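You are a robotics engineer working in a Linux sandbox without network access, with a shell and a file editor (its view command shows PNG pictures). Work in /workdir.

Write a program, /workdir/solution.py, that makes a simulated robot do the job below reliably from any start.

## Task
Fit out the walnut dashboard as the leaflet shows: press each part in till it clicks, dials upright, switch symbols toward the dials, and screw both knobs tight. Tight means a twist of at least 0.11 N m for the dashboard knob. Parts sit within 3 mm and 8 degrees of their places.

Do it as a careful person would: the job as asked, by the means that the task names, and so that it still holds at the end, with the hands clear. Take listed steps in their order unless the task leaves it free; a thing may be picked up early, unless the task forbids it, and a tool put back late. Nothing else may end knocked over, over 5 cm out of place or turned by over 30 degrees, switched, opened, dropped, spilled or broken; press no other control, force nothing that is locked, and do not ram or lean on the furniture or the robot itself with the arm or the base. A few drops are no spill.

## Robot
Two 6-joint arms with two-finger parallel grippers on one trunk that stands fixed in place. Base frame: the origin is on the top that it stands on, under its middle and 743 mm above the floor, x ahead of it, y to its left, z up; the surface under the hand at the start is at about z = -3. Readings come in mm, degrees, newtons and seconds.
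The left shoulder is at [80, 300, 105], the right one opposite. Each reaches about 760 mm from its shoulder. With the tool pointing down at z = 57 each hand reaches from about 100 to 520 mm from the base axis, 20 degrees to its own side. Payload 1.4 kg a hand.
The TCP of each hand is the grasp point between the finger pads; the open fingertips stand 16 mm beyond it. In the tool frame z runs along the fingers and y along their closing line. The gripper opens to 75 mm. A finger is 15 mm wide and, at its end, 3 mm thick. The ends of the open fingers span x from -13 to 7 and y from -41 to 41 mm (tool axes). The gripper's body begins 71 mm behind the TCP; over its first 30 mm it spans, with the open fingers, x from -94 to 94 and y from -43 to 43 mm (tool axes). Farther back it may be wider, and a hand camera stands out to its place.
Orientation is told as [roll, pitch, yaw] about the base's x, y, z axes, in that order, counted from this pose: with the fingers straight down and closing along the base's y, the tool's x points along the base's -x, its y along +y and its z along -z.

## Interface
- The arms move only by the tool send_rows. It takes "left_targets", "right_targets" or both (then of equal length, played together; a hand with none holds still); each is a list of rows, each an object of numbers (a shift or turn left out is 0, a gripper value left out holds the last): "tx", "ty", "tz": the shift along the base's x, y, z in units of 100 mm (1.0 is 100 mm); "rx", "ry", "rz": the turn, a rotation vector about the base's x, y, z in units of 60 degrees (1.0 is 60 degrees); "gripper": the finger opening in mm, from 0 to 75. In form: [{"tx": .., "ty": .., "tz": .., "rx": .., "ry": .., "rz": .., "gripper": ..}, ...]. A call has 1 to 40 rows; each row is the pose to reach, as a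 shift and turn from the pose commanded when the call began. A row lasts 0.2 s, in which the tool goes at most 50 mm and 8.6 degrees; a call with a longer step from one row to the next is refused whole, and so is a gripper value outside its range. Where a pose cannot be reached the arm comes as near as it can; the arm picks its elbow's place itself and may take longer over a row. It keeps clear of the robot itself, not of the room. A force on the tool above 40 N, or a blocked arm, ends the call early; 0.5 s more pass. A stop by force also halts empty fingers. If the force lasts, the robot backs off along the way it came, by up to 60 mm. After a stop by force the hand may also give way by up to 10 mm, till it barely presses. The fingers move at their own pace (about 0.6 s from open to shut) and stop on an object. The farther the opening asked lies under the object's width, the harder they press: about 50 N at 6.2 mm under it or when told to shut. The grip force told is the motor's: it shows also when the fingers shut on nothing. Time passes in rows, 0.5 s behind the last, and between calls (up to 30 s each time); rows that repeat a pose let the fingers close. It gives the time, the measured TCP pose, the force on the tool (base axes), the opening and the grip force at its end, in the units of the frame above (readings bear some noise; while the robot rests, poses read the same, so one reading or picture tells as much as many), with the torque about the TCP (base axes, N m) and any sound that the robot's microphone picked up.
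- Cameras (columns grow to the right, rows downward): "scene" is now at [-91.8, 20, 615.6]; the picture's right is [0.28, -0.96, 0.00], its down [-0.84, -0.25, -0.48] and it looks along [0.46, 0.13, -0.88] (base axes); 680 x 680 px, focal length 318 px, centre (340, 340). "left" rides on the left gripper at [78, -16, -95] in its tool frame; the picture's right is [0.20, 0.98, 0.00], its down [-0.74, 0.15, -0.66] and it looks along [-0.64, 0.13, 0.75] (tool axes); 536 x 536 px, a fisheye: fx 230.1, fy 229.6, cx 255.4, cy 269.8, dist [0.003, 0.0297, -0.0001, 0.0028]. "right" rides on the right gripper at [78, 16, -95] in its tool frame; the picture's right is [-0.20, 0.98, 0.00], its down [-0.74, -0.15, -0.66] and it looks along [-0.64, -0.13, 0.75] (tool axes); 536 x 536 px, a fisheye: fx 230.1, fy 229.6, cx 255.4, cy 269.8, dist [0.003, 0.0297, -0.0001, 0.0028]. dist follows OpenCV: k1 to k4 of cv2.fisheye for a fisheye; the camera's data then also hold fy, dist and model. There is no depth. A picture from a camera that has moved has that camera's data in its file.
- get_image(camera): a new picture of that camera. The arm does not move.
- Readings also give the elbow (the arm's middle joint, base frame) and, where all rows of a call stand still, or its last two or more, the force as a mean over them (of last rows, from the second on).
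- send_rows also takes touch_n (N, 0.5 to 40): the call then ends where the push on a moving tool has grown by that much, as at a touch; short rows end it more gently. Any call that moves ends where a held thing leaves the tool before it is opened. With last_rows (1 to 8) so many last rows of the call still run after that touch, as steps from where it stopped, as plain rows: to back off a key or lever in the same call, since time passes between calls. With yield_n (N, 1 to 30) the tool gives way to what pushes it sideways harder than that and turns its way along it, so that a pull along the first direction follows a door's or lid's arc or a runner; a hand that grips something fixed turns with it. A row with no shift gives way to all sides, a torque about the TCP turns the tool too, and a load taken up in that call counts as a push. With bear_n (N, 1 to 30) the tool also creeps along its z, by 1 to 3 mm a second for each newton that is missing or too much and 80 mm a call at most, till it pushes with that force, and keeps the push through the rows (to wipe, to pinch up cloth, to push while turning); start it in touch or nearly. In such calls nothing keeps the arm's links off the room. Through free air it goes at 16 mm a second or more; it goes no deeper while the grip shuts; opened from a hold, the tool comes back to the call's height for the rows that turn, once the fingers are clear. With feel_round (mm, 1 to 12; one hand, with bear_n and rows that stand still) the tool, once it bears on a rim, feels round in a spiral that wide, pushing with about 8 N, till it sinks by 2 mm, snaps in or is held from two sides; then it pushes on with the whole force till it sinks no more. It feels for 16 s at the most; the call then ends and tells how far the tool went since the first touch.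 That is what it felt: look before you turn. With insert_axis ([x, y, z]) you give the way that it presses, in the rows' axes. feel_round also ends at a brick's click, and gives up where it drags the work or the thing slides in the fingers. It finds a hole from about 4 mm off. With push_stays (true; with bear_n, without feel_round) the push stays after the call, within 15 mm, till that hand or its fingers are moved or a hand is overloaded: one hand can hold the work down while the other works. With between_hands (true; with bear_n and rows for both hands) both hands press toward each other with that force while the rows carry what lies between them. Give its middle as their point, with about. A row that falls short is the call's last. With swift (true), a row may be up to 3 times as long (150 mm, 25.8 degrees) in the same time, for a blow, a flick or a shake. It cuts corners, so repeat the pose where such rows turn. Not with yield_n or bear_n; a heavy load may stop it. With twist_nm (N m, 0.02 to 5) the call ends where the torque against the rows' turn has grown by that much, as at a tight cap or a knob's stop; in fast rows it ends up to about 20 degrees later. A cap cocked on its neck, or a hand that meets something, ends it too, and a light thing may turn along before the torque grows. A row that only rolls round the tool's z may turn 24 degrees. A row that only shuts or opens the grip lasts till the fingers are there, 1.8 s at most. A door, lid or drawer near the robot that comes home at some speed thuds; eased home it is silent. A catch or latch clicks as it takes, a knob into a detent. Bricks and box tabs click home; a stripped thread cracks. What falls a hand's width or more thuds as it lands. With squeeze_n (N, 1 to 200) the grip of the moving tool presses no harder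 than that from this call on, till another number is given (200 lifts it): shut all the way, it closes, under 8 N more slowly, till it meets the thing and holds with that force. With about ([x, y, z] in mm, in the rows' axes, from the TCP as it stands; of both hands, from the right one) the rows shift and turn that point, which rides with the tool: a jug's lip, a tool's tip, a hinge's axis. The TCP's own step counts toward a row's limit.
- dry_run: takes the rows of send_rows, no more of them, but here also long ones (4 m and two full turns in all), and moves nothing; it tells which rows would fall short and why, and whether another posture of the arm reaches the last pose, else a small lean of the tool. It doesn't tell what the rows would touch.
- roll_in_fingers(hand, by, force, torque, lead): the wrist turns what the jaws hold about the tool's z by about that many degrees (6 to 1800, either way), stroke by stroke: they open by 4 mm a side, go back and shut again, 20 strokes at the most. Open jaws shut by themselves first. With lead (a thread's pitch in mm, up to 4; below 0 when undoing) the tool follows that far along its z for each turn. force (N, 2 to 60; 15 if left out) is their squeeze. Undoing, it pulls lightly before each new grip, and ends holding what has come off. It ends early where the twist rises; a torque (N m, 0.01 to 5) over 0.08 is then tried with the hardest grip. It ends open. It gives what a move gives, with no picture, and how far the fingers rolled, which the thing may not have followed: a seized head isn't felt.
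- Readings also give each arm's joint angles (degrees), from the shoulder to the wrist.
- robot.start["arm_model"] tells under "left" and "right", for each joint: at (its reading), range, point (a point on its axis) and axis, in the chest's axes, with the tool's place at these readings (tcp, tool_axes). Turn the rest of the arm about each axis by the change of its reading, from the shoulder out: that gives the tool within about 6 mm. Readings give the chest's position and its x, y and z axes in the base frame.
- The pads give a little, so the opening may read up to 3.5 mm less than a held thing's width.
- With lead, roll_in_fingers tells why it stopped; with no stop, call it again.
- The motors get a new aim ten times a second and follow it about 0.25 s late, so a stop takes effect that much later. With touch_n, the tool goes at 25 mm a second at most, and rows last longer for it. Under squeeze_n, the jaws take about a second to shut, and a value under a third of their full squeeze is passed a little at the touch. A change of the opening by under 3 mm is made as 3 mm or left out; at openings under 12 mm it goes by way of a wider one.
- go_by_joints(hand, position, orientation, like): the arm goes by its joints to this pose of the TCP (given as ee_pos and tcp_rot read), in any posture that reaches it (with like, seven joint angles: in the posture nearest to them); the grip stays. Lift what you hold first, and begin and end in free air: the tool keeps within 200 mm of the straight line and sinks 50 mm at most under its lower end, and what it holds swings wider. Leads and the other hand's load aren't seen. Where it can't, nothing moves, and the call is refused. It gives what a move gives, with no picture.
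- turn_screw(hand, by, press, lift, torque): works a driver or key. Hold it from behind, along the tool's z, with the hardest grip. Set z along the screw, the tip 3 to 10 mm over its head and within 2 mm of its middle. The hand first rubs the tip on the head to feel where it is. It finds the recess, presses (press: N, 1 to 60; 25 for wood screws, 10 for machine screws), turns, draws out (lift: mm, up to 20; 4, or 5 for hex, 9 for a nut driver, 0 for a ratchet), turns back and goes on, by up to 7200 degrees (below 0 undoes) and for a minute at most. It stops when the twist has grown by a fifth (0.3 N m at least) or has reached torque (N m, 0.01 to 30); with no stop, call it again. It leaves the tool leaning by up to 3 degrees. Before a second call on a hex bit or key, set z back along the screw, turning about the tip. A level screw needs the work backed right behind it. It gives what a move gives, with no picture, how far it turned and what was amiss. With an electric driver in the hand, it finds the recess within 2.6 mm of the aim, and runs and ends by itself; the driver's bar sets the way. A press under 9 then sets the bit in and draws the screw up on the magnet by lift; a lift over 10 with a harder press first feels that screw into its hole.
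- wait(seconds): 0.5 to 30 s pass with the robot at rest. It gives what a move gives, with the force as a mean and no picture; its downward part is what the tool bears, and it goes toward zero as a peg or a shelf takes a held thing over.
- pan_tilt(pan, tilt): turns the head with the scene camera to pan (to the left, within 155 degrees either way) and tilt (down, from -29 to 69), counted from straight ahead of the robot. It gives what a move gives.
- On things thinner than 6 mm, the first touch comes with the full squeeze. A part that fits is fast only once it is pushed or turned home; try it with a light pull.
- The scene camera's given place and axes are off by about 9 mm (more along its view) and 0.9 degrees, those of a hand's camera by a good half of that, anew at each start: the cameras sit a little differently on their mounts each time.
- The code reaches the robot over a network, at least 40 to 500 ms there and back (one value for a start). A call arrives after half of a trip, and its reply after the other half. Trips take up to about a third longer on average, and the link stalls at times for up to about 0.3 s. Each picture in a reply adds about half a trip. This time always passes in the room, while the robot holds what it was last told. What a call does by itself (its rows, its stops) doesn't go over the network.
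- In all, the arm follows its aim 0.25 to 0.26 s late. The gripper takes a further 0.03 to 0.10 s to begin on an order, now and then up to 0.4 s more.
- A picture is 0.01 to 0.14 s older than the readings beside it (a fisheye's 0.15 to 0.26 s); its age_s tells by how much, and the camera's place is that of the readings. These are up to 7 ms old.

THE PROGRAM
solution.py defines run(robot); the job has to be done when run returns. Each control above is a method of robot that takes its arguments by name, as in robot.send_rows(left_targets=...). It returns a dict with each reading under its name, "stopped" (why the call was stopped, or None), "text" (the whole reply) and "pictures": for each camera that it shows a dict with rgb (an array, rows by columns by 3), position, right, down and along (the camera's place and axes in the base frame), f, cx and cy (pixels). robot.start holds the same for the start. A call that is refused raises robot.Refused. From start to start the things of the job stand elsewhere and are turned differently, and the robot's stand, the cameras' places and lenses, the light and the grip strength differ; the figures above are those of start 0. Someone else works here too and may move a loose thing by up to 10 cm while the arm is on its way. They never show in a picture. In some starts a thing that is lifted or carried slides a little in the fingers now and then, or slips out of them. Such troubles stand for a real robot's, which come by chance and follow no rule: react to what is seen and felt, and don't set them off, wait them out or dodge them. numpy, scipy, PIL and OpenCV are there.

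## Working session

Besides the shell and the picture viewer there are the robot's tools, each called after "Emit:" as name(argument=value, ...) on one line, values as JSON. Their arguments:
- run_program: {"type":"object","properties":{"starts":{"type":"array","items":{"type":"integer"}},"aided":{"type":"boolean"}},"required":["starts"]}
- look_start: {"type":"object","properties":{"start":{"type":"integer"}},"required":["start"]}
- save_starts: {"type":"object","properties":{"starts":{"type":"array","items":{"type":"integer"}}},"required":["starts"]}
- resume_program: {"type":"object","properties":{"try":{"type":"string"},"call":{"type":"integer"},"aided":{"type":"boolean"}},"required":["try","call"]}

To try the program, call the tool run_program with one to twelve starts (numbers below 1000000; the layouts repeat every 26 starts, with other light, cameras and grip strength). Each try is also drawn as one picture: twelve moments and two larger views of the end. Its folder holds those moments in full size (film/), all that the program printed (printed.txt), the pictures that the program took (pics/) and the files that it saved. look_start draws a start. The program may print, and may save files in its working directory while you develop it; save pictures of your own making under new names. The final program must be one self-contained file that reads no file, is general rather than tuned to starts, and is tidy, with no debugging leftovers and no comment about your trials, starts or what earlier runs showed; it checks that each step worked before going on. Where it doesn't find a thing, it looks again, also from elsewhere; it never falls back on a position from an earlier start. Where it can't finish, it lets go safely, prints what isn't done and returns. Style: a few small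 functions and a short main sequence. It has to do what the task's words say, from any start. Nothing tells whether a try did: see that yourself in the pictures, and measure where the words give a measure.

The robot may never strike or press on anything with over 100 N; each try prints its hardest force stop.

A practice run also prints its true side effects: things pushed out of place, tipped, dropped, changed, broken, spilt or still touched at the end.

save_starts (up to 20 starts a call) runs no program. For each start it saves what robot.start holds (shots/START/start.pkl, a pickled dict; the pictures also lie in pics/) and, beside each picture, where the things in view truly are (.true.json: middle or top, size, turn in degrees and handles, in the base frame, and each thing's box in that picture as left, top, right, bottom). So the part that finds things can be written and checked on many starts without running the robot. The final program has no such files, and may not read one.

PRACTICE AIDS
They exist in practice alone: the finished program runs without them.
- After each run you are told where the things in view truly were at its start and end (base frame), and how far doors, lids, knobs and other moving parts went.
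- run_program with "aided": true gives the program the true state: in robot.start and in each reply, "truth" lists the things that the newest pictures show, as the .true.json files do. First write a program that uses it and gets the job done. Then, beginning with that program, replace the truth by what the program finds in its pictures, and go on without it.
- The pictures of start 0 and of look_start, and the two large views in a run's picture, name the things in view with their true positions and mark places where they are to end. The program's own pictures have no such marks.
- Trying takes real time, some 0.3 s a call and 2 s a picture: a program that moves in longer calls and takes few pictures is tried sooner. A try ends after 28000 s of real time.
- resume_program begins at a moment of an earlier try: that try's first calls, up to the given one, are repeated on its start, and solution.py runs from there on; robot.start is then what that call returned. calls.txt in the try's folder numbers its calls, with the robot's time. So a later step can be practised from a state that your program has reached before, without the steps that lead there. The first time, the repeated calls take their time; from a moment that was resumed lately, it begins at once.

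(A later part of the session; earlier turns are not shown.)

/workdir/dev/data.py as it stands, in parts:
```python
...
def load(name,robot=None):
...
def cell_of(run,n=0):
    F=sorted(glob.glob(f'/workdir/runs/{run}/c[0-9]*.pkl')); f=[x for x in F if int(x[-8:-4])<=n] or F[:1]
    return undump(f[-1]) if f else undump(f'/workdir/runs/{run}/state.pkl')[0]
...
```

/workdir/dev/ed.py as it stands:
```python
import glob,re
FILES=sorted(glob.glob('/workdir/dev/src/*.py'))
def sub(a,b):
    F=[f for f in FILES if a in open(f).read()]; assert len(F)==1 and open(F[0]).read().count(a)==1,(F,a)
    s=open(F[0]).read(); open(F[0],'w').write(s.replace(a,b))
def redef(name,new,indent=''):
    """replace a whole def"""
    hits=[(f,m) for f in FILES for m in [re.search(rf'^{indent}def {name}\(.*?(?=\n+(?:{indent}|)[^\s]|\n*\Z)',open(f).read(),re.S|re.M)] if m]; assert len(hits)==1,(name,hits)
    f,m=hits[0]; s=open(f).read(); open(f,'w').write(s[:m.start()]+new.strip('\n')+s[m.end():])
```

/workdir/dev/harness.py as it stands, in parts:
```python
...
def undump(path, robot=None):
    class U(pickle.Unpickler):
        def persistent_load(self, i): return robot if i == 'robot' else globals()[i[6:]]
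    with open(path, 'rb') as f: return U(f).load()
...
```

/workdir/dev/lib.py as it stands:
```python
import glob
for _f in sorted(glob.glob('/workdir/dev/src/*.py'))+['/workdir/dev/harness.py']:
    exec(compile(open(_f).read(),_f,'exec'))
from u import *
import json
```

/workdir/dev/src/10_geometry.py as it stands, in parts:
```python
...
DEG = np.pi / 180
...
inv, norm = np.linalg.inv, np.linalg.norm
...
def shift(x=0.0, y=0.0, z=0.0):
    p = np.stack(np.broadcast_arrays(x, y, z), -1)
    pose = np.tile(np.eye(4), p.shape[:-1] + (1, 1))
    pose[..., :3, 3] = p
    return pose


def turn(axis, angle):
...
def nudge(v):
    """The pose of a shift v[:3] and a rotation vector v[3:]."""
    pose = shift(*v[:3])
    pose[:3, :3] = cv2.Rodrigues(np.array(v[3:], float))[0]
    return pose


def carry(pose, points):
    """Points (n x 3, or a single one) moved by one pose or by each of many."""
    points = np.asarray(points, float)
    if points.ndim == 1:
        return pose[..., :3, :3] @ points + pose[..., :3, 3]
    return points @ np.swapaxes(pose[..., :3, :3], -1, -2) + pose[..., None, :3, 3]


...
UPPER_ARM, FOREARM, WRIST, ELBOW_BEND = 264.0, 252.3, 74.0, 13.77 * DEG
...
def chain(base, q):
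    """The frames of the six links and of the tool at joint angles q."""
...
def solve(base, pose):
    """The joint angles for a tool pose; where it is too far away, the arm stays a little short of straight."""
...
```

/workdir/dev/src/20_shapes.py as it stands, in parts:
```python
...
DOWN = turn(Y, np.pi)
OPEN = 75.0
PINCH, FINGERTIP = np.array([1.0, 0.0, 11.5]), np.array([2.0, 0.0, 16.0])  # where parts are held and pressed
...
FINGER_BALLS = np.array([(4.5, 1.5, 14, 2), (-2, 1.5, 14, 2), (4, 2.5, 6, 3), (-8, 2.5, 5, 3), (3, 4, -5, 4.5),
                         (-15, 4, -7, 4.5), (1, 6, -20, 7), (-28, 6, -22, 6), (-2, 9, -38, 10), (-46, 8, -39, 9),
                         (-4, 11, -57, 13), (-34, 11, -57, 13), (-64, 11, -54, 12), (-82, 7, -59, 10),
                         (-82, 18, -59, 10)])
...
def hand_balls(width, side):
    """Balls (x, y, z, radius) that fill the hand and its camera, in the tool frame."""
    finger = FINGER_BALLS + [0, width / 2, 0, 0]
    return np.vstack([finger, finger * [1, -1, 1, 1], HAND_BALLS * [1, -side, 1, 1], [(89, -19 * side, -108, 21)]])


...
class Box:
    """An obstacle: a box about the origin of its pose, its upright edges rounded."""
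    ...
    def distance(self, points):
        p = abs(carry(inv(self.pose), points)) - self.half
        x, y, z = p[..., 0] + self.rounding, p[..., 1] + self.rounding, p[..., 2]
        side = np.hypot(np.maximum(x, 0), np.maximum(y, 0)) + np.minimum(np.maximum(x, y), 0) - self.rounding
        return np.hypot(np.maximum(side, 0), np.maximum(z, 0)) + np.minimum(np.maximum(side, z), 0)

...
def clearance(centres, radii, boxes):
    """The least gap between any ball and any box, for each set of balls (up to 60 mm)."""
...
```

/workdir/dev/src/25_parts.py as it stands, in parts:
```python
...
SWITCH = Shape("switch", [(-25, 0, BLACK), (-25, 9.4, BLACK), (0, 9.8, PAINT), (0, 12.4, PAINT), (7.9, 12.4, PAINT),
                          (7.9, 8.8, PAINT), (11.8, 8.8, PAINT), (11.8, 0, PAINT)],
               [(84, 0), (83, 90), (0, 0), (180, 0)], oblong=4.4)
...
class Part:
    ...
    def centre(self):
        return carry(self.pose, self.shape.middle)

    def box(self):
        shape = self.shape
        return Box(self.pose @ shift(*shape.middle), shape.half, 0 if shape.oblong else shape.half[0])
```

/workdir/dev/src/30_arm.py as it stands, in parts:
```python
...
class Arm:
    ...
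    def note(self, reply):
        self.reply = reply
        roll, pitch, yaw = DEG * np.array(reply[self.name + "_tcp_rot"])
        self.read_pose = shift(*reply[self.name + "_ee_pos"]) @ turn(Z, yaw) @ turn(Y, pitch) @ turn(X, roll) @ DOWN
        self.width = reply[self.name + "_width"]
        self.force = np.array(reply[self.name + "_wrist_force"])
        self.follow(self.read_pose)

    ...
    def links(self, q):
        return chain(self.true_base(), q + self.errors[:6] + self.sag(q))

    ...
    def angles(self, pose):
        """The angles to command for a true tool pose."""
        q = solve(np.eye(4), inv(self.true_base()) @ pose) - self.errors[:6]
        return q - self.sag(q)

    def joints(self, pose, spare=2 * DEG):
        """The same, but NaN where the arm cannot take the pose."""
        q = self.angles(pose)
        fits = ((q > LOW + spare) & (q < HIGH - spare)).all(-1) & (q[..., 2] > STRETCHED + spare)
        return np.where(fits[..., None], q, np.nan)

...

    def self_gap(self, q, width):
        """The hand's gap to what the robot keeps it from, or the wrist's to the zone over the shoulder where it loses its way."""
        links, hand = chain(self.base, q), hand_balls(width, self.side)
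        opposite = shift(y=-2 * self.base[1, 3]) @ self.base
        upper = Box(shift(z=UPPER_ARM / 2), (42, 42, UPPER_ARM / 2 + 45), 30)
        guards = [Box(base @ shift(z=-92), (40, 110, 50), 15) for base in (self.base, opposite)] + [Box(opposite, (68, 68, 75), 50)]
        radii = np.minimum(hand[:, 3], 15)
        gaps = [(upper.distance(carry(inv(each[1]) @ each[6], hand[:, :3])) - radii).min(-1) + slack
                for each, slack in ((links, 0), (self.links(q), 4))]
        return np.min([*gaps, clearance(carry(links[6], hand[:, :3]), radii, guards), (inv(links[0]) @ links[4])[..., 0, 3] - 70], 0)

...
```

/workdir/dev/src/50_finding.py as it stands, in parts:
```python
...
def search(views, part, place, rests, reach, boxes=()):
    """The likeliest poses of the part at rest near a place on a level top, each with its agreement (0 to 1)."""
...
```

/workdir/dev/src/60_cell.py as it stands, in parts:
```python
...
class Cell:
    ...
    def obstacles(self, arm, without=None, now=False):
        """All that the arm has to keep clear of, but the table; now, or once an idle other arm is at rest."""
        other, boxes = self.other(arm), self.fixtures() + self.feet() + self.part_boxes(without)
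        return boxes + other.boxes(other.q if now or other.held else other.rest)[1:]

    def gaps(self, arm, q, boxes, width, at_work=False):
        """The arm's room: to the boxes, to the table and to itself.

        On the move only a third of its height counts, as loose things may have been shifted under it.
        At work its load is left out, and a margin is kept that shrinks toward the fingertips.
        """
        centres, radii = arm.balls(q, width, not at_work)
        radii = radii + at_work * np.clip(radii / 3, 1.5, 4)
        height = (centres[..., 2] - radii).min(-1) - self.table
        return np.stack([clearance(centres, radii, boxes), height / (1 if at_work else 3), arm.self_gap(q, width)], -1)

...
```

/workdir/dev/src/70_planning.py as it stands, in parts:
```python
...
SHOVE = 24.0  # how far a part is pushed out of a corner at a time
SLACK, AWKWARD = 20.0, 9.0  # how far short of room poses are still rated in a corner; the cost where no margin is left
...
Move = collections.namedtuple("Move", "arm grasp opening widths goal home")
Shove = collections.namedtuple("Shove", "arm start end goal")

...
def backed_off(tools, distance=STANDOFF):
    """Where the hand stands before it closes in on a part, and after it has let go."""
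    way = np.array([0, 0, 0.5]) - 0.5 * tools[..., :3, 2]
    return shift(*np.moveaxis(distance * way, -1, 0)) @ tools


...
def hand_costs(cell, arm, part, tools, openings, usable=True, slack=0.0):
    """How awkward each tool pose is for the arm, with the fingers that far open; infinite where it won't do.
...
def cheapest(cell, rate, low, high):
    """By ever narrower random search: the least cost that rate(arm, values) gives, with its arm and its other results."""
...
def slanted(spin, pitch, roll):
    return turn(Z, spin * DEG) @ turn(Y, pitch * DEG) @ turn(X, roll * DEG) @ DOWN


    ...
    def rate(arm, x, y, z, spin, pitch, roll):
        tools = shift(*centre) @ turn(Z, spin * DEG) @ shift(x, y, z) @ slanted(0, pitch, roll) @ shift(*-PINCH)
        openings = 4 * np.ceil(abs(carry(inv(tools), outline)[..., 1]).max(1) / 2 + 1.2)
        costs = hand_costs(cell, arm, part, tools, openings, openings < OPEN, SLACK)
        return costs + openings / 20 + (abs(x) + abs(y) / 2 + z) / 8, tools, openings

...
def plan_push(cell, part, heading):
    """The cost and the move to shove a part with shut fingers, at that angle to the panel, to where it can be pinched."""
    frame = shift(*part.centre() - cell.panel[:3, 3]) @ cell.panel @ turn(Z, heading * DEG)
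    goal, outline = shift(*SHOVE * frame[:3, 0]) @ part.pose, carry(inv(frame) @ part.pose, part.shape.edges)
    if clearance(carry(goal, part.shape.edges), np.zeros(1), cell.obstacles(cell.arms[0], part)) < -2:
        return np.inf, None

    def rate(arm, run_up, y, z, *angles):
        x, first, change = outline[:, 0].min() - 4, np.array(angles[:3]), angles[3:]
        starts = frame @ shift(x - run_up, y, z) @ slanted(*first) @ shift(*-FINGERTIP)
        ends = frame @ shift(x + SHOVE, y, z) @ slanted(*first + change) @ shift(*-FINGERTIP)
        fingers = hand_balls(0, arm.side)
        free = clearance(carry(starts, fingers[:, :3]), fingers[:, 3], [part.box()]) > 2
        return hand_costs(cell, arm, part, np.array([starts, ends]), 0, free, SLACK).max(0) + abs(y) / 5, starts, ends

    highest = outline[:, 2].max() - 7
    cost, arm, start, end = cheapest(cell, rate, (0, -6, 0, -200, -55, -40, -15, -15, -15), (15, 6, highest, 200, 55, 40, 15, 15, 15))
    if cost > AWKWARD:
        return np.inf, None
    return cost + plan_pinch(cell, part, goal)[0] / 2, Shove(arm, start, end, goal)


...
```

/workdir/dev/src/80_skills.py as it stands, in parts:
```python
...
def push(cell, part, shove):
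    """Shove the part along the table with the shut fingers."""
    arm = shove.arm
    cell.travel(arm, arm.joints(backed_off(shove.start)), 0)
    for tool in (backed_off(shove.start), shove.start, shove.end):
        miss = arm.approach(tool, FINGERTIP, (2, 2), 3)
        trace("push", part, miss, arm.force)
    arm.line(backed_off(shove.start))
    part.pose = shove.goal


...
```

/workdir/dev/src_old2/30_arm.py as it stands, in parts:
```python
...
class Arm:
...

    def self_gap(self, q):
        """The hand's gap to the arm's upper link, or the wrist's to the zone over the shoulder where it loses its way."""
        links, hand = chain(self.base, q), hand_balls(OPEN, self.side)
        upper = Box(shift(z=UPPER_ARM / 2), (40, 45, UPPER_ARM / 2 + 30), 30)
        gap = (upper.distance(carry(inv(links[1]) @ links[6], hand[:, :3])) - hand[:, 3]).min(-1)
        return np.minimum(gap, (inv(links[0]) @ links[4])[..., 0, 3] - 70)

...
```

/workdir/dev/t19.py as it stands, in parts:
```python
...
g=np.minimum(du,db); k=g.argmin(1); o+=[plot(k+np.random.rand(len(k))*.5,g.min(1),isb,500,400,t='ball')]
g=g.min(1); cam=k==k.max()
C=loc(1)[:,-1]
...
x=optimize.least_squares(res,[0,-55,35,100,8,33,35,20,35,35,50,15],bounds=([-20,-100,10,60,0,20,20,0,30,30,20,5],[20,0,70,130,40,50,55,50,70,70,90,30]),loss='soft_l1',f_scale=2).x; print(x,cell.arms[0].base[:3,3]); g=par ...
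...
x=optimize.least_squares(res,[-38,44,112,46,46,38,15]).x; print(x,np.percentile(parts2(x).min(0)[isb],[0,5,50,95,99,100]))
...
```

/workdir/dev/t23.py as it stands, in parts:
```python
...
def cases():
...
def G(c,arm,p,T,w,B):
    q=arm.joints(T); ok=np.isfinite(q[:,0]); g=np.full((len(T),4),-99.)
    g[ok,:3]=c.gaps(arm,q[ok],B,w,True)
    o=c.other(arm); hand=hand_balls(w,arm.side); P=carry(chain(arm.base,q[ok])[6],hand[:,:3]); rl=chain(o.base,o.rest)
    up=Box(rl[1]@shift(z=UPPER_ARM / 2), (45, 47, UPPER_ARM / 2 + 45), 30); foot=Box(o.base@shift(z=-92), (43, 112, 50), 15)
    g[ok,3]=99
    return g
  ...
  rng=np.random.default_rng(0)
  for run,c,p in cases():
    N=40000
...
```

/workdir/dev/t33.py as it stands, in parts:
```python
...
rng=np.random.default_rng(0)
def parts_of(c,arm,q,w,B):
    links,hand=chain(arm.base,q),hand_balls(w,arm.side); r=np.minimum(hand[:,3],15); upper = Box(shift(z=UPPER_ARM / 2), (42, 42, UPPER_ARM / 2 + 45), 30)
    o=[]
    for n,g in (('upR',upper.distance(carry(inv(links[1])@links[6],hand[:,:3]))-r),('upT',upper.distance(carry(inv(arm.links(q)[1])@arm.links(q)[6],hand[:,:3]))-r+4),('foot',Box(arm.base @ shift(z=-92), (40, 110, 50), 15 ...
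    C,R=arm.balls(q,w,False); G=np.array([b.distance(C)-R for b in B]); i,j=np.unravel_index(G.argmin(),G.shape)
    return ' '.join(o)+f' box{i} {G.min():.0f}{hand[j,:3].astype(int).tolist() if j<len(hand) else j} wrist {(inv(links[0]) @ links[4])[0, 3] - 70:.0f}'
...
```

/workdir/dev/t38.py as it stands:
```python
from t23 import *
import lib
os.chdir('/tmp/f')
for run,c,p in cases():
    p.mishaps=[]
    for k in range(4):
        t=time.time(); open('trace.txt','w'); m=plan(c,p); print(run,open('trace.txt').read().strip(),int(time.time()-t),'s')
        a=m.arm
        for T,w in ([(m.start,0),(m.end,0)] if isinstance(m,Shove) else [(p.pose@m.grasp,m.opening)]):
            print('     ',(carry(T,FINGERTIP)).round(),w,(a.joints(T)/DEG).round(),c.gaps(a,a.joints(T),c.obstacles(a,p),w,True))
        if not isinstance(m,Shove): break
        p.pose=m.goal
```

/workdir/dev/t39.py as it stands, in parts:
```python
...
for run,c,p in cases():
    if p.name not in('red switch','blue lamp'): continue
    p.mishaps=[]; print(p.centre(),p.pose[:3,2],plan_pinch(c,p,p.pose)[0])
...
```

```bash
cd /workdir/dev; cut -c1-330 ../runs/018_start17/trace.txt | head -32
```

```text
883 ==== red switch
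885 inspect red switch 0.68 [153. -303. 7.] tilt 84
887 inspect red switch 0.66 [153. -302.9 7. ] tilt 84
887 pinch red switch [30.3 27.3 inf inf inf inf inf 8.1 9.2 inf inf 23.5 29.9] right
888 ! send_rows None right hand out of reach, approached as far as the arm can: row 15 (row 15: the arm would meet the robot's body; short by 10.0 mm and 6.0 degrees)
888 SETBACK red switch the arm was stopped on its way
891 inspect red switch 0.70 [151.7 -303.1 7. ] tilt 84
893 inspect red switch 0.70 [151.9 -303.1 7. ] tilt 84
893 pinch red switch [28.2 17.4 inf inf inf inf inf 8.9 10.7 inf inf 40.8 19.1] right
894 ! send_rows None right hand out of reach, approached as far as the arm can: row 13 (row 13: the arm would meet the robot's body; short by 12.0 mm and 6.0 degrees)
894 SETBACK red switch the arm was stopped on its way
897 inspect red switch 0.68 [152.3 -305.7 7. ] tilt 84
899 inspect red switch 0.59 [152.4 -304.7 7. ] tilt 84
899 pinch red switch [32.5 23.7 inf inf inf inf inf 9.4 10.3 inf inf 27.5 30.2] right
900 ! send_rows None right hand out of reach, approached as far as the arm can: row 9 (row 9: the arm would meet the robot's body; short by 11.0 mm and 3.0 degrees)
900 SETBACK red switch the arm was stopped on its way
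903 inspect red switch 0.72 [151.7 -302.9 7. ] tilt 84
905 inspect red switch 0.69 [152.1 -303.1 7. ] tilt 84
905 pinch red switch [34. 24.1 inf inf inf inf inf 10.1 10.1 inf inf 29.9 18.1] right
906 ! send_rows None right hand out of reach, approached as far as the arm can: row 25 (row 25: the arm would meet the robot's body; short by 20.0 mm and 6.0 degrees)
906 SETBACK red switch the arm was stopped on its way
909 inspect red switch 0.69 [152.1 -303.3 7. ] tilt 84
911 inspect red switch 0.67 [152. -303.4 7. ] tilt 84
911 pinch red switch [24.7 23.6 inf inf inf inf inf 10.4 11.8 inf inf 29.9 19.4] right
912 ! send_rows None right hand out of reach, approached as far as the arm can: row 17 (row 17: the arm would meet the robot's body; short by 10.0 mm and 4.0 degrees)
912 SETBACK red switch the arm was stopped on its way
915 inspect red switch 0.72 [152.9 -303.5 7. ] tilt 84
917 inspect red switch 0.68 [152.3 -303. 7. ] tilt 84
917 pinch red switch [24.8 20.4 inf inf inf inf inf 10.1 11.5 inf inf 29.7 19.2] right
918 ! send_rows None right hand out of reach, approached as far as the arm can: row 26 (row 26: the arm would meet the robot's body; short by 18.0 mm and 8.0 degrees)
918 SETBACK red switch the arm was stopped on its way
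921 inspect red switch 0.70 [152.3 -303.2 7. ] tilt 84
```

```bash
cd /workdir/dev; cat m8.py; grep -l keep.npz *.py; cat t22.py | head -50; cat path.py
```

```text
def run(robot):
    cell = Cell(robot); rng = np.random.default_rng(0); out = []
    for arm in cell.arms:
        arm.resync(); arm.line(shift(z=60) @ arm.aimed()); arm.sweep([arm.rest])
    for arm in cell.arms:
        q = rng.uniform([-1.4, -1, 1.6, -0.5, -1.0, -2.0], [1.4, 0.8, 2.8, 1.5, 1.0, 2.0], (200000, 6)); T = chain(arm.base, q)[-1]; L = chain(arm.base, q)
        ok = (T[:, 2, 2] < -0.3) & (abs(T[:, 2, 1]) < 0.45) & (T[:, 2, 3] > 10) & (T[:, 2, 3] < 170) & ((inv(L[0]) @ L[4])[:, 0, 3] > 100)
        q = q[ok]; g = arm.self_gap(q); q = q[(g > 0) & (g < 30)][:450]
        for q0 in q:
            Q = q0 + np.linspace(-16, 8, 33)[:, None] * DEG * np.eye(6)[2]
            Q = np.vstack([np.linspace(arm.rest, Q[0], 5)[1:4], Q]); P = chain(arm.base, Q)[-1]
            steps = np.c_[(P - arm.aim)[:, :3, 3] / 100, rotvec(P, arm.aim) / (60 * DEG)]
            try: r = robot.dry_run(**{arm.name + '_targets': [dict(zip(("tx", "ty", "tz", "rx", "ry", "rz"), s)) for s in steps.tolist()]})
            except robot.Refused as e: r = dict(text='REF ' + str(e))
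            out.append((arm.name, Q, r['text']))
    print(out[0][2][:700]); dump(out, 'dry.pkl')
t18.py
t19.py
from data import *
cell,V=surveyed(8)
for p in cell.parts[:10]: p.pose=cell.panel@shift(*p.place)
p=cell.parts[10]; print(p.centre(),p.pose[:3,2],cell.panel[:3,3],cell.table)
x,z,spin,pitch,roll = grid((-10,0,10),(0,4,8),range(0,360,15),range(-66,67,6),(-42,-28,-14,0,14,28,42)).T
T=shift(*p.centre())@shift(z=z)@turn(Z,spin*DEG)@shift(x)@turn(Y,pitch*DEG)@turn(X,roll*DEG)@DOWN@shift(*-PINCH)
for a in cell.arms:
    q=a.joints(T); ok=np.isfinite(q[:,0]); print(a.name,ok.sum(),norm((p.centre()-a.base[:3,3])[:2]))
    if not ok.any(): continue
    i=np.flatnonzero(ok); op=4*np.ceil(abs(carry(inv(T[i])@p.pose,p.shape.edges[::5])[...,1]).max(1)/2+1.5); G=np.zeros((len(i),3))
    for o in np.unique(op): G[op==o]=cell.gaps(a,q[i[op==o]],cell.obstacles(a,p),o,True)
    for k in np.argsort(-G.min(1))[:12]: j=i[k]; print(x[j],z[j],spin[j],pitch[j],roll[j],op[k],G[k].round(1),(q[j]/DEG).round(),np.isfinite(a.joints(backed_off(T[j]))[0]))
B=cell.obstacles(cell.arms[0],p); vs=sorted(V['survey'],key=lambda v:norm(v.camera[:3,3]-p.centre())-1000*v.shows(p.centre()))
sheet([boxes_on(v,[b for b in B if b.distance(p.centre())<60],p.centre(),110,600) for v in vs[:2]],2)
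# path.py run arm lo hi : true pinch path
from data import *
cell,log=undump(f'/workdir/runs/{sys.argv[1]}/state.pkl'); a=[x for x in cell.arms if x.name==sys.argv[2]][0]; lo,hi=map(int,sys.argv[3:5]); P0=None; off=np.array([0,0,float(sys.argv[5]) if len(sys.argv)>5 else 0])
for n,name,k,r in log[lo-8:hi]:
    if name!='get_image': a.note(r)
    if n<lo: continue
    if name!='send_rows' or a.name+'_targets' not in k: print(n,name); continue
    T=a.tool(); P0=T if P0 is None else P0; row=k[a.name+'_targets'][-1]
    print(n,len(k[a.name+'_targets']),'cmd',(100*np.array([row[x] for x in('tx','ty','tz')])).round(1),(60*np.array([row[x] for x in('rx','ry','rz')])).round(1),'at',(carry(T,PINCH+off)-carry(P0,PINCH+off)).round(1),(rotvec(T,P0)/DEG).round(1),'F',a.force,r[a.name+'_wrist_torque'][2],a.width)
print(P0[:3].round(2).tolist())
```

```bash
cd /workdir/dev; cat t18.py; cat t19.py; cat > t40.py <<'E'
from data import *
import re
def rows_of(run,armname='right'):
    cell,log=undump(f'/workdir/runs/{run}/state.pkl'); a=[x for x in cell.arms if x.name==armname][0]; aim=None
    for n,name,k,r in log:
        if name=='go_by_joints' and k['hand']==armname:
            roll,pitch,yaw=DEG*np.array(k['orientation']); aim=shift(*k['position'])@turn(Z,yaw)@turn(Y,pitch)@turn(X,roll)@DOWN
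        elif name=='send_rows' and armname+'_targets' in k and aim is not None:
            P=[]
            for w in k[armname+'_targets']:
                T=nudge(np.r_[0,0,0,np.array([w['rx'],w['ry'],w['rz']])*60*DEG])@aim; T[:3,3]=aim[:3,3]+100*np.array([w['tx'],w['ty'],w['tz']]); P.append(T)
            yield cell,a,n,np.array(P),r
            aim=None if r['stopped'] or 'out of reach' in r['text'] else P[-1]
if __name__=='__main__':
  for cell,a,n,P,r in rows_of(sys.argv[1]):
    m=re.search(r'row (\d+): the arm would',r['text'])
    if m:
        i=int(m[1])-1; a.note(r); print(n,i,len(P),r['right_joint angles'],a.width,[l for l in r['text'].splitlines() if 'reach' in l][0][60:])
        for q in [*solve(a.base,P[i-1:i+1]),a.q]:
            L=chain(a.base,q); hand=hand_balls(0,a.side); C=carry(inv(L[1])@L[6],hand[:,:3]); g=Box(shift(z=UPPER_ARM / 2), (42, 42, UPPER_ARM / 2 + 45), 30).distance(C)-np.minimum(hand[:,3],15)
            print('    ',(q/DEG).round(),a.self_gap(q,0).round(1),a.self_gap(q,75).round(1),g.min().round(1),hand[g.argmin(),:3],C[g.argmin()].round())
E
python t40.py 018_start17 2>&1 | tail -40
```

```text
from data import *
import re,collections
D=undump('/workdir/runs/015_start14/dry.pkl'); cell=cell_of('014_start14'); A={a.name:a for a in cell.arms}
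print(collections.Counter(re.sub(r'.*\(row \d+: ([^;]*);.*',r'\1',t)[:70] for _,_,t in D))
B=[];F=[]
for n,Q,t in D:
    m=re.search(r"\(row (\d+): the arm would meet",t)
    if m and int(m[1])>4: B.append((n=='left',*(Q[int(m[1])-1]+Q[int(m[1])-2])/2))
    elif 'fall short' not in t: F.append((n=='left',*Q[-1]))
B=np.array(B);F=np.array(F); np.savez('keep.npz',B=B,F=F); o=[]
for name,s in(('left',1),('right',0)):
    a=A[name]; q=B[B[:,0]==s,1:]; f=F[F[:,0]==s,1:]; g=a.self_gap(np.vstack([q,f])); c=np.r_[np.ones(len(q)),np.zeros(len(f))]; print(len(q),len(f),np.percentile(g[:len(q)],[0,5,50,95,100]))
    o+=[plot(np.vstack([q,f])[:,j]/DEG,g,c,400,300,t=f'{name} q{j+1}') for j in (1,3,4,5)]
sheet(o,4)
from data import *
cell=cell_of('014_start14'); Z_=np.load('keep.npz'); B,F=Z_['B'],Z_['F']; Q=np.vstack([B,F,[[1,*DEG*np.array([70.98,-7.11,128.02,74.37,4.81,-17.75])]]]); isb=np.r_[np.ones(len(B)),np.zeros(len(F)),1]>0
L=chain(np.eye(4),Q[:,1:]); H=np.array([hand_balls(75,2*s-1) for s in Q[:,0]]); R=H[...,3]
P=np.einsum('nij,nkj->nki',L[6][:,:3,:3],H[...,:3])+L[6][:,None,:3,3]
loc=lambda k:np.einsum('nji,nkj->nki',L[k][:,:3,:3],P-L[k][:,None,:3,3])
du=Box(shift(z=UPPER_ARM / 2), (40, 45, UPPER_ARM / 2 + 30), 30).distance(loc(1))-R; db=Box(shift(z=-30), (62, 62, 75), 55).distance(P)-R
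print(du[-1].min(),du[-1].argmin(),db[-1].min(),db[-1].argmin())
o=[plot(db.min(1),du.min(1),isb,500,400,t='base vs upper'),plot(db[:,:-3].min(1),du[:,:-3].min(1),isb,500,400,t='no camera')]
g=np.minimum(du,db); k=g.argmin(1); o+=[plot(k+np.random.rand(len(k))*.5,g.min(1),isb,500,400,t='ball')]
g=g.min(1); cam=k==k.max()
C=loc(1)[:,-1]
o+=[plot(C[cam,2],g[cam],isb[cam],500,400,t='camera z along upper'),plot(C[cam,1],g[cam],isb[cam],500,400,t='camera y'),plot(Q[:,1]/DEG,g,isb,500,400,t='q1')]
sheet(o,3)
U=loc(1); U0=loc(0)
def parts(x):
    r=R.copy(); r[:,-1]=x[11]
    return np.array([(Box(shift(x[0],0,x[1]-50),(x[2],x[3],50)).distance(P)-x[4]-r).min(1),(Box(shift(z=UPPER_ARM / 2), (x[5], x[6], UPPER_ARM / 2 + x[7]), 25).distance(U)-r).min(1),(Box(shift(z=-30),(x[8],x[9],x[10]),30).distance(U0)-r).min(1)])
def res(x):
    g=parts(x).min(0); return np.where(isb,g,np.minimum(g,0))
x=optimize.least_squares(res,[0,-55,35,100,8,33,35,20,35,35,50,15],bounds=([-20,-100,10,60,0,20,20,0,30,30,20,5],[20,0,70,130,40,50,55,50,70,70,90,30]),loss='soft_l1',f_scale=2).x; print(x,cell.arms[0].base[:3,3]); g=parts(x); k=g.argmin(0); g=g.min(0)
for i in range(3): print(i,(isb&(k==i)).sum(),np.percentile(g[isb&(k==i)],[0,5,50,95,100]) if (isb&(k==i)).any() else '')
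d=Box(shift(x[0],0,x[1]-50),(x[2],x[3],50)).distance(P)-R; j=d.argmin(1); C=P[np.arange(len(P)),j]; s=isb&(k==0); f=s&(R[0,j]<5)
sheet([plot(Q[:,1]/DEG,g,isb,500,400,t='q1'),plot(j[s]+np.random.rand(s.sum())*.5,g[s],None,500,400,t='ball'),plot(C[f,1],C[f,0],None,500,400,t='tips y x'),plot(C[f,1],C[f,2],None,500,400,t='tips y z'),plot(C[s,1],C[s,0],R[0,j][s]>20,500,400,t='y x'),plot(C[s,1],C[s,2],R[0,j][s]>20,500,400,t='y z')],3)
def parts2(x):
    r=R.copy(); r[:,-1]=x[6]
    return np.array([(Box(shift(0,0,x[0]-50),(x[1],x[2],50),15).distance(P)-r).min(1),(Box(shift(z=UPPER_ARM / 2), (x[3], x[4], UPPER_ARM / 2 + x[5]), 30).distance(U)-r).min(1),(Box(shift(z=-30),(50,50,70),45).distance(P)-r).min(1)])
def res(x):
    g=parts2(x).min(0)[isb]; g=np.minimum(g,25); return np.where(g>0,12*g,g)
x=optimize.least_squares(res,[-38,44,112,46,46,38,15]).x; print(x,np.percentile(parts2(x).min(0)[isb],[0,5,50,95,99,100]))
for x in ([-36,44,114,48,48,38,18],[-36,44,114,48,48,38,21]): print(np.percentile(parts2(x).min(0)[isb],[0,5,50,95,99,100]),parts2(x)[:,-1])
894 12 16 [-60.5, -17.2, 0.0, 135.2, 79.3, 80.4, 52.8] 0.0 ow 13 (row 13: the arm would meet the robot's body; short by 12.0 mm and 6.0 degrees)
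     [-60. -17. 136.  79.  -9.  54.] 28.1 -4.4 28.1 [ -4. -31. -77.] [82. 28. 26.]
     [-60. -17. 138.  78.  -9.  58.] 22.6 -10.2 22.6 [ -4. -31. -77.] [76. 31. 22.]
     [-60. -17. 135.  79. -10.  53.] 29.9 -2.8 29.9 [ -4. -31. -77.] [84. 28. 28.]
900 8 13 [-57.2, -26.4, 0.0, 131.2, 80.4, 87.3, 47.9] 0.0 ow 9 (row 9: the arm would meet the robot's body; short by 11.0 mm and 3.0 degrees)
     [-57. -27. 130.  81.  -2.  47.] 29.5 -1.8 29.5 [ 4.5 -1.5 14. ] [ 66.  41. -48.]
     [-58. -24. 133.  79.  -3.  49.] 24.1 -9.2 24.1 [ 4.  -2.5  6. ] [ 59.  43. -49.]
     [-57. -26. 131.  80.  -3.  48.] 28.2 -4.6 28.2 [ 4.5 -1.5 14. ] [ 63.  43. -50.]
906 24 30 [-53.1, -27.0, 0.0, 134.2, 83.9, 75.3, -104.9] 0.0 ow 25 (row 25: the arm would meet the robot's body; short by 20.0 mm and 6.0 degrees)
     [ -53.  -27.  134.   84.  -14. -104.] 24.8 -4.8 29.8 [-15.   4.  -7.] [ 76.  11. -51.]
     [ -51.  -26.  136.   84.  -19. -107.] 23.5 -8.8 23.5 [-15.   4.  -7.] [ 67.  25. -53.]
     [ -53.  -27.  134.   84.  -15. -105.] 25.8 -4.7 29.2 [-15.   4.  -7.] [ 75.  12. -51.]
912 16 22 [-13.5, -35.7, 0.0, 132.3, 82.2, 108.3, 74.2] 0.0 ow 17 (row 17: the arm would meet the robot's body; short by 10.0 mm and 4.0 degrees)
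     [-14. -38. 131.  83.  18.  75.] 26.1 -4.3 26.1 [ 4.  -2.5  6. ] [ 70. -11. -53.]
     [-11. -33. 134.  81.  19.  75.] 19.7 -10.4 19.7 [ 3. -4. -5.] [ 66.  -9. -50.]
     [-14. -36. 132.  82.  18.  74.] 23.0 -7.3 23.0 [ 4.  -2.5  6. ] [ 66. -11. -55.]
918 25 31 [-39.0, -33.0, 0.0, 132.1, 83.9, 75.0, -88.3] 0.0 ow 26 (row 26: the arm would meet the robot's body; short by 18.0 mm and 8.0 degrees)
     [-39. -33. 133.  84. -15. -90.] 27.1 -6.6 27.1 [4.  2.5 6. ] [ 68.  -2. -59.]
     [-37. -30. 134.  84. -16. -94.] 22.3 -10.1 22.3 [ 3.  4. -5.] [ 67.  -1. -55.]
     [-39. -33. 132.  84. -15. -88.] 28.2 -5.8 28.2 [4.  2.5 6. ] [ 70.  -2. -58.]
924 28 34 [-68.2, -22.2, 0.0, 133.0, 81.1, 78.7, 41.9] 0.0 ow 29 (row 29: the arm would meet the robot's body; short by 14.0 mm and 4.0 degrees)
     [-68. -24. 132.  82. -11.  42.] 35.5 -0.5 35.5 [-2.  -1.5 14. ] [ 60.  60. -41.]
     [-69. -19. 136.  79. -12.  42.] 24.9 -6.5 24.9 [ -4. -31. -77.] [80. 23. 27.]
     [-68. -22. 133.  81. -11.  42.] 32.4 -2.3 32.4 [ -4. -31. -77.] [88. 21. 36.]
930 21 29 [-5.5, -28.3, 0.0, 129.1, 82.9, 83.3, -60.8] 0.0 ow 22 (row 22: the arm would meet the robot's body; short by 5.0 mm and 3.0 degrees)
     [ -5. -29. 128.  83.  -7. -57.] 29.2 3.3 29.2 [ 4.5  1.5 14. ] [ 73. -18. -47.]
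     [ -6. -28. 130.  83.  -7. -64.] 21.8 -6.9 21.8 [ 4.5  1.5 14. ] [ 64. -21. -52.]
     [ -6. -28. 129.  83.  -7. -61.] 27.1 -0.4 27.1 [ 4.5  1.5 14. ] [ 70. -20. -50.]
```

```bash
cd /workdir/dev; cat > e6.py <<'E'
from ed import *
sub('''    def self_gap(self, q, width):
        """The hand's gap to what the robot keeps it from,''','''    def self_gap(self, q):
        """The open hand's gap to what the robot keeps it from,''')
sub("links, hand = chain(self.base, q), hand_balls(width, self.side)","links, hand = chain(self.base, q), hand_balls(OPEN, self.side)")
sub("arm.self_gap(q, width)","arm.self_gap(q)")
sub('''    def rate(arm, run_up, y, z, *angles):
        x, first, change = outline[:, 0].min() - 4, np.array(angles[:3]), angles[3:]
        starts = frame @ shift(x - run_up, y, z) @ slanted(*first) @ shift(*-FINGERTIP)
        ends = frame @ shift(x + SHOVE, y, z) @ slanted(*first + change) @ shift(*-FINGERTIP)
        fingers = hand_balls(0, arm.side)
        free = clearance(carry(starts, fingers[:, :3]), fingers[:, 3], [part.box()]) > 2
        return hand_costs(cell, arm, part, np.array([starts, ends]), 0, free, SLACK).max(0) + abs(y) / 5, starts, ends
''','''    def rate(arm, finger, run_up, y, z, *angles):
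        x, first, change = outline[:, 0].min() - 4, np.array(angles[:3]), angles[3:]
        finger = np.round(finger) * OPEN / 6
        starts = frame @ shift(x - run_up, y, z) @ slanted(*first) @ shift(y=finger) @ shift(*-FINGERTIP)
        ends = frame @ shift(x + SHOVE, y, z) @ slanted(*first + change) @ shift(y=finger) @ shift(*-FINGERTIP)
        free = np.all([clearance(carry(starts @ shift(y=sign * abs(finger)), FINGER_BALLS[:, :3] * [1, sign, 1]), FINGER_BALLS[:, 3], [part.box()]) > 2 for sign in (-1, 1)], 0)
        return hand_costs(cell, arm, part, np.array([starts, ends]), 2 * abs(finger), free, SLACK).max(0) + abs(y) / 5, starts, ends, 2 * abs(finger)
''')
sub("cost, arm, start, end = cheapest(cell, rate, (0, -6, 0, -200, -55, -40, -15, -15, -15), (15,","cost, arm, start, end, opening = cheapest(cell, rate, (-3.49, 0, -6, 0, -200, -55, -40, -15, -15, -15), (3.49, 15,")
sub("Shove(arm, start, end, goal)","Shove(arm, start, end, opening, goal)"); sub('"arm start end goal"','"arm start end opening goal"')
sub("backed_off(shove.start)), 0)","backed_off(shove.start)), shove.opening)")
E
python e6.py; sed -i 's/hand_balls(w,arm.side); r=/hand_balls(75,arm.side); r=/' t33.py; sed -i 's/(m.start,0),(m.end,0)/(m.start,m.opening),(m.end,m.opening)/' t38.py
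cat > t41.py <<'E'
from t23 import *
exec(open('t33.py').read().split('for run,c,p')[0])
for run,c,p in cases():
  if p.name not in('red switch','blue lamp'): continue
  print(p.name,p.centre(),c.arms[1].base[:3,3],carry(inv(c.panel),p.centre()))
  for arm in c.arms:
    B=c.obstacles(arm,p)
    for dy in (-30,0,30):
        lo=np.array([-3.49,-8,-720,-70,-50]); hi=-lo; V=rng.uniform(lo,hi,(20000,5))
        for it in range(7):
            f=np.round(V[:,0])*12.5; spin,pitch,roll=V[:,2:].T
            T=shift(*p.centre())@shift(V[:,1],dy,6 if p.shape is SWITCH else 1)@slanted(spin,pitch,roll)@shift(y=f)@shift(*-FINGERTIP); W=2*abs(f)
            g=np.full((len(V),4),-99.)
            for w in np.unique(W): g[W==w]=G(c,arm,p,T[W==w],w,B)
            m=np.minimum(g[:,[0,2]].min(1),g[:,1]*10); i=np.argsort(-m)[:30]; best=V[i[0]]
            V=np.clip(np.repeat(V[i],40,0)+rng.normal(0,1/1.4**it,(1200,5))*[1,3,12,8,8],lo,hi)
        q=arm.joints(T[i[0]]); print(dy,arm.name,m.max().round(1),best.round(),W[i[0]],(q/DEG).round(),g[i[0],:3].round(),parts_of(c,arm,q,W[i[0]],B))
E
python t41.py 2>&1 | tail -20
```

```text
red switch [ 153.04 -302.81    6.99] [  60. -300.  105.] [ 103.52 -119.79  -60.36]
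-30 left -15.2 [  0.  -1. 693. -20. -40.] 0.0 [-76.  57.  53.  25.  12. -47.] [-15.  14. -15.] upR 230[-44, 0, -175] upT 233[-44, 0, -175] foot 406[89, -19, -108] box0 -12[-28, 43, -22] wrist 475
0 left -12.0 [  -0.    1. -381.  -14.  -30.] 0.0 [-77.  56.  49.  39.   5. -55.] [-12.  14. -12.] upR 220[-44, 0, -175] upT 222[-44, 0, -175] foot 406[89, -19, -108] box0 -10[-28, 43, -22] wrist 465
30 left -8.8 [ -0.   6. 350. -15. -26.] 0.0 [-78.  48.  61.  38.  -5. -65.] [-9. 15. -9.] upR 223[-44, 0, -175] upT 225[-44, 0, -175] foot 390[-4, 48, -57] box0 -6[-28, 43, -22] wrist 438
-30 right -2.2 [  0.  -8. -17. -25.  43.] 0.0 [-75.  -6. 147.  73. -41. -76.] [-2. 13. -2.] upR -2[-4, 31, -77] upT -1[-4, 48, -57] foot -1[-4, -31, -77] box0 1[-46, -45, -39] wrist 80
0 right -5.5 [ -0.  -4. 382. -16.  20.] 0.0 [-29. -26. 149.  66. -27. -51.] [-5. 15. -5.] upR -5[-4, 31, -77] upT -3[-4, 48, -57] foot 23[1, 43, -20] box0 -3[-28, -43, -22] wrist 61
30 right -0.1 [ -0.  -6.  26. -11. -34.] 0.0 [ 62. -18. 150.  66.  31.  46.] [ 0. 14. -0.] upR -0[-4, -31, -77] upT 3[45, 10, -119] foot 1[-4, 31, -77] box0 4[-82, 55, -59] wrist 69
blue lamp [ 163.   -310.      6.53] [  60. -300.  105.] [ 128.25 -119.5   -63.  ]
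-30 left -12.6 [  0.   8. 679. -44. -30.] 0.0 [-77.  53.  65.  11.   4. -22.] [-13.   5. -13.] upR 238[-44, 0, -175] upT 243[-44, 0, -175] foot 379[89, -19, -108] box0 -9[-4, 31, -77] wrist 463
0 left -9.1 [   0.    8. -398.  -36.  -27.] 0.0 [-76.  51.  64.  23.   3. -27.] [-9.  6. -9.] upR 233[-44, 0, -175] upT 239[-44, 0, -175] foot 359[89, -19, -108] box0 -7[-28, 43, -22] wrist 453
30 left -4.2 [   0.    8. -412.  -49.  -20.] 0.0 [-77.  40.  89.   1.   2. -13.] [-4. -0. -4.] upR 253[-44, 0, -175] upT 258[-44, 0, -175] foot 316[89, -19, -108] box0 -1[-46, 45, -39] wrist 405
-30 right -4.1 [ -3.   4. 718. -22.   6.] 75.0 [-50. -36. 153.  53. -20. -48.] [-4. -0. -4.] upR -4[-4, 31, -77] upT 1[-4, 31, -77] foot 10[89, 19, -108] box0 -2[-15, -41, -7] wrist 53
0 right -7.0 [  -1.   -4. -636.   36.  -15.] 25.0 [ 60.  -2. 151.  60.  27. -22.] [-7.  2. -7.] upR -7[-4, 48, -57] upT -3[-4, 48, -57] foot -7[-4, 48, -57] box0 -3[-44, -31, -77] wrist 84
30 right -2.1 [  -0.   -8. -203.   11.   50.] 0.0 [ 64.  16. 139.  76.   9. -84.] [-1.  6. -2.] upR 3[-46, 45, -39] upT 10[-46, 45, -39] foot -2[-84, 0, -77] box0 346 wrist 123
```

```bash
cd /workdir/dev; (python t38.py 2>&1 | tail -40) & cat > t42.py <<'E'
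from data import *
cell=cell_of('014_start14'); K=np.load('keep.npz'); B=K['B']; import collections
D=collections.defaultdict(list)
for s,*q in B:
    arm=cell.arms[0 if s else 1]; q=np.array(q); links,hand=chain(arm.base,q),hand_balls(75,arm.side); r=np.minimum(hand[:,3],15); upper = Box(shift(z=UPPER_ARM / 2), (42, 42, UPPER_ARM / 2 + 45), 30)
    C=carry(inv(links[1])@links[6],hand[:,:3])
    g=np.array([upper.distance(C)-r,Box(arm.base @ shift(z=-92), (40, 110, 50), 15).distance(carry(links[6],hand[:,:3]))-r]); k,j=np.unravel_index(g.argmin(),g.shape)
    D[('up','foot')[k],int(hand[j,0]),int(abs(hand[j,1])),int(hand[j,2])].append(g.min())
for k,v in sorted(D.items()): print(k,len(v),np.percentile(v,[0,10,50,90,100]).round(1))
E
python t42.py 2>&1 | tail -40; wait
```

```text
('foot', -82, 0, -98) 1 [-8.5 -8.5 -8.5 -8.5 -8.5]
('foot', -82, 44, -59) 2 [-8.8 -8.1 -5.7 -3.2 -2.6]
('foot', -82, 55, -59) 52 [-21.5  -8.7  -3.4   0.6   6.5]
('foot', -64, 48, -54) 11 [-9.7 -8.3 -5.9 -1.6  0.4]
('foot', -46, 45, -39) 12 [-12.  -10.3  -6.1  -2.    0.9]
('foot', -44, 0, -140) 1 [8.5 8.5 8.5 8.5 8.5]
('foot', -34, 48, -57) 5 [-10.5  -8.4  -5.   -3.5  -2.7]
('foot', -28, 43, -22) 5 [-9.7 -8.4 -5.7 -1.7  0.1]
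('foot', -15, 41, -7) 8 [-13.5 -12.9  -6.2  -1.8   0.3]
('foot', -8, 40, 5) 3 [-2.4 -2.3 -1.9 38.6 48.8]
('foot', -4, 0, -77) 2 [-5.5 -5.4 -4.9 -4.3 -4.2]
('foot', -4, 31, -77) 2 [-4.2 -3.9 -2.9 -1.9 -1.6]
('foot', -4, 48, -57) 19 [-11.2  -5.8  -0.9   4.7   5.7]
('foot', -2, 39, 14) 8 [-5.4 -4.5 -2.9 -0.7  2.2]
('foot', -2, 46, -38) 22 [-13.  -8.  -3.   2.   5.]
('foot', 1, 43, -20) 17 [-9.  -8.6 -5.  -1.6  3.9]
('foot', 3, 41, -5) 12 [-11.1 -10.3  -6.5  -2.5  -0.2]
('foot', 4, 39, 14) 43 [-32.9 -20.4  -5.7   2.4   4.1]
('foot', 4, 40, 6) 2 [-7.4 -7.2 -6.3 -5.4 -5.1]
('foot', 45, 10, -119) 1 [0.4 0.4 0.4 0.4 0.4]
('foot', 89, 19, -108) 50 [-14.7 -13.7  -7.4  -0.4   3.1]
('up', -84, 31, -77) 22 [-13.8  -9.7  -1.6   3.6   9.3]
('up', -82, 55, -59) 57 [-13.9  -8.4  -0.4   3.3  10.2]
('up', -64, 48, -54) 8 [-6.6 -6.6 -3.   1.5  3.9]
('up', -46, 45, -39) 6 [-4.  -2.4  0.9  2.7  3.7]
('up', -44, 0, -105) 1 [6.9 6.9 6.9 6.9 6.9]
('up', -44, 31, -77) 5 [-6.7 -4.3  0.9  8.5  9.6]
('up', -34, 48, -57) 16 [-11.2  -9.   -5.6  -0.8   6.9]
('up', -28, 43, -22) 2 [-7.6 -7.4 -6.2 -5.1 -4.8]
('up', -15, 41, -7) 4 [-8.3 -8.  -5.4 -3.2 -3.1]
('up', -8, 40, 5) 1 [-8.7 -8.7 -8.7 -8.7 -8.7]
('up', -4, 31, -77) 14 [-14.4 -12.6  -4.1   0.8   3.9]
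('up', -4, 48, -57) 47 [-14.   -8.5  -3.2   1.4   4.4]
('up', -2, 46, -38) 23 [-10.9  -6.5  -2.    2.3   3.5]
('up', 1, 43, -20) 11 [-6.4 -5.8 -2.1  0.2  0.8]
('up', 3, 41, -5) 12 [-10.5  -9.   -4.5  -2.5   0.3]
('up', 4, 39, 14) 9 [-9.7 -9.7 -5.5 -4.  -0.7]
('up', 4, 40, 6) 7 [-9.  -8.8 -8.4 -2.9 -2.8]
('up', 45, 10, -119) 2 [-10.9  -9.5  -3.7   2.2   3.6]
('up', 89, 19, -108) 93 [-12.9  -9.5  -3.3   0.7   3.5]
016_start16 0 pinch yellow switch [4.6] right 2 s
      [ 139. -259.   12.] 44.0 [ 40. -28. 148.  64.  17.  31.] [3.94 8.24 3.53]
016_start17 0 pinch red switch [33.2 34.1 inf inf inf inf inf 13.1 inf inf inf inf inf] right 12 s
      [ 148. -335.   14.] 0.0 [-55.  -4. 141.  77. -34. -92.] [-5.15 14.47 -4.92]
      [ 151. -306.   14.] 0.0 [-41. -21. 148.  69. -33. -63.] [-5.03 15.06 -5.15]
016_start17 0 pinch red switch [10.5 17.5 inf inf inf inf inf 12.2 inf inf inf inf 19.5] right 16 s
      [ 152. -277.   12.] 52.0 [ 41. -31. 151.  62.  22.  35.] [-4.19  5.33 -4.72]
Traceback (most recent call last):
  File "/workdir/dev/t38.py", line 7, in <module>
    t=time.time(); open('trace.txt','w'); m=plan(c,p); print(run,open('trace.txt').read().strip(),int(time.time()-t),'s')
                                            ~~~~^^^^^
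  File "/workdir/dev/src/70_planning.py", line 166, in plan
    return plan_rescue(cell, part)
  File "/workdir/dev/src/70_planning.py", line 136, in plan_rescue
    raise Setback("no way to take it")
lib.Setback: no way to take it
```

```bash
cd /workdir/dev; cat moved.py; python - <<'E'
import json,glob
for n in range(26):
    T={}
    for f in glob.glob(f'/workdir/shots/{n}/pics/*.true.json'):
        for t in json.load(open(f)): T[t['name'],tuple(t['centre'])]=t
    near=[(t['name'][:12],t['centre'][:2],t['yaw']) for t in T.values() if (t['centre'][0]-60)**2+(abs(t['centre'][1])-300)**2<135**2]
    print(n,[(t['centre'],t['yaw']) for t in T.values() if 'drilled' in t['name']],near)
print(set(k[0] for k in T)); print([t for t in T.values() if 'drilled' in t['name']])
E
python moved.py 2>&1 | tail -30 | cut -c1-200
```

```text
# when did things move (aided runs)
from data import *
cell,log=undump(f'../runs/{sys.argv[1]}/state.pkl')[:2]; last={}
for l in log:
    for t in l[3].get('truth') or []:
        if sys.argv[2] in t['name']:
            k=(*t['centre'],t['tilt'],t['yaw'])
            if k not in last: print(l[0],'(before:',max(last.values(),default=0),')',t['name'],k,{a:b for a,b in t.items() if a not in('name','centre','size','yaw','tilt','foot_top_z','box')} or '')
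            last[k]=l[0]
Traceback (most recent call last):
  File "/workdir/dev/moved.py", line 3, in <module>
    cell,log=undump(f'../runs/{sys.argv[1]}/state.pkl')[:2]; last={}
                               ~~~~~~~~^^^
IndexError: list index out of rangeTraceback (most recent call last):
  File "<stdin>", line 5, in <module>
TypeError: string indices must be integers, not 'str'
```

```bash
cd /workdir/dev; python - <<'E'
import json,glob
for n in range(26):
    T={}
    for f in glob.glob(f'/workdir/shots/{n}/pics/*.true.json'):
        d=json.load(open(f))
        for t in d['things']: T[t['name'],tuple(t['centre'])]=t
    near=[(t['name'][:12],t['centre'][:2],t['yaw']) for t in T.values() if (t['centre'][0]-60)**2+(abs(t['centre'][1])-300)**2<135**2]
    print(n,len(T),[(t['centre'][:2],t['yaw']) for t in T.values() if 'drilled' in t['name'] or 'walnut' in t['name']],near)
print(set(k[0] for k in T)); print([t for t in T.values() if 'drilled' in t['name']])
E
for r in 014_start14 014_start15 016_start1{6,7,8,9} 016_start2{0,1,2,3}; do python moved.py $r drilled 2>&1 | tail -3 | cut -c1-200; done
```

```text
0 16 [] [('fan switch', [119.0, -212.0], -31.0)]
1 16 [] [('red warning ', [151.0, -230.0], 93.0)]
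2 16 [] [('wipers switc', [178.0, -241.0], 150.0)]
3 16 [] []
4 16 [] []
5 16 [] [('wipers switc', [175.0, -331.0], -69.0)]
6 16 [] []
7 16 [] [('cigar lighte', [163.0, -328.0], -112.0)]
8 16 [] [('blue warning', [163.0, -310.0], -135.0)]
9 16 [] []
10 16 [] [('lights switc', [156.0, -264.0], -137.0)]
11 16 [] []
12 16 [] []
13 16 [] []
14 15 [([437.0, -212.0], -93.0)] [('water dial g', [165.0, 243.0], 174.0), ('air vent', [129.0, 403.0], -164.0)]
15 16 [] [('amps dial ga', [153.0, 213.0], -152.0), ('red warning ', [175.0, -240.0], 106.0)]
16 16 [] [('fuel dial ga', [170.0, 303.0], -133.0), ('fog switch', [137.0, -263.0], 2.0)]
17 16 [] [('hazard switc', [150.0, -300.0], 52.0), ('green warnin', [35.0, -423.0], -142.0)]
18 16 [] []
19 16 [] [('oil dial gau', [157.0, 216.0], -2.0)]
20 16 [] [('water dial g', [169.0, 303.0], 14.0), ('cigar lighte', [44.0, -427.0], -12.0)]
21 16 [] [('amps dial ga', [153.0, 249.0], -81.0)]
22 16 [] [('fan switch', [138.0, -238.0], 5.0)]
23 16 [] []
24 16 [] []
25 16 [] [('dashboard kn', [136.0, -219.0], 179.0)]
{'fog switch', 'fan switch', 'wipers switch', 'red warning lamp', 'green warning lamp', 'oil dial gauge', 'amps dial gauge', 'blue warning lamp', 'cigar lighter', 'hazard switch', 'lights switch', 'air vent', 'dashboard knob', 'water dial gauge'}
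[]
1 (before: 0 ) drilled block (437.0, -212.0, 5.0, 0, -93.0) 
9 (before: 0 ) drilled block (464.0, -117.0, 13.0, 0, -90.0) 
83 (before: 0 ) drilled block (375.0, -576.0, 7.0, 0, -96.0) 
602 (before: 0 ) drilled block (455.0, -591.0, 7.0, 0, -91.0) 
41 (before: 0 ) drilled block (399.0, -519.0, 5.0, 0, -96.0) 
79 (before: 0 ) drilled block (451.0, -543.0, 5.0, 0, -87.0) 
23 (before: 0 ) drilled block (471.0, -163.0, 6.0, 0, -86.0) 
113 (before: 0 ) drilled block (437.0, -391.0, 5.0, 0, -86.0) 
```

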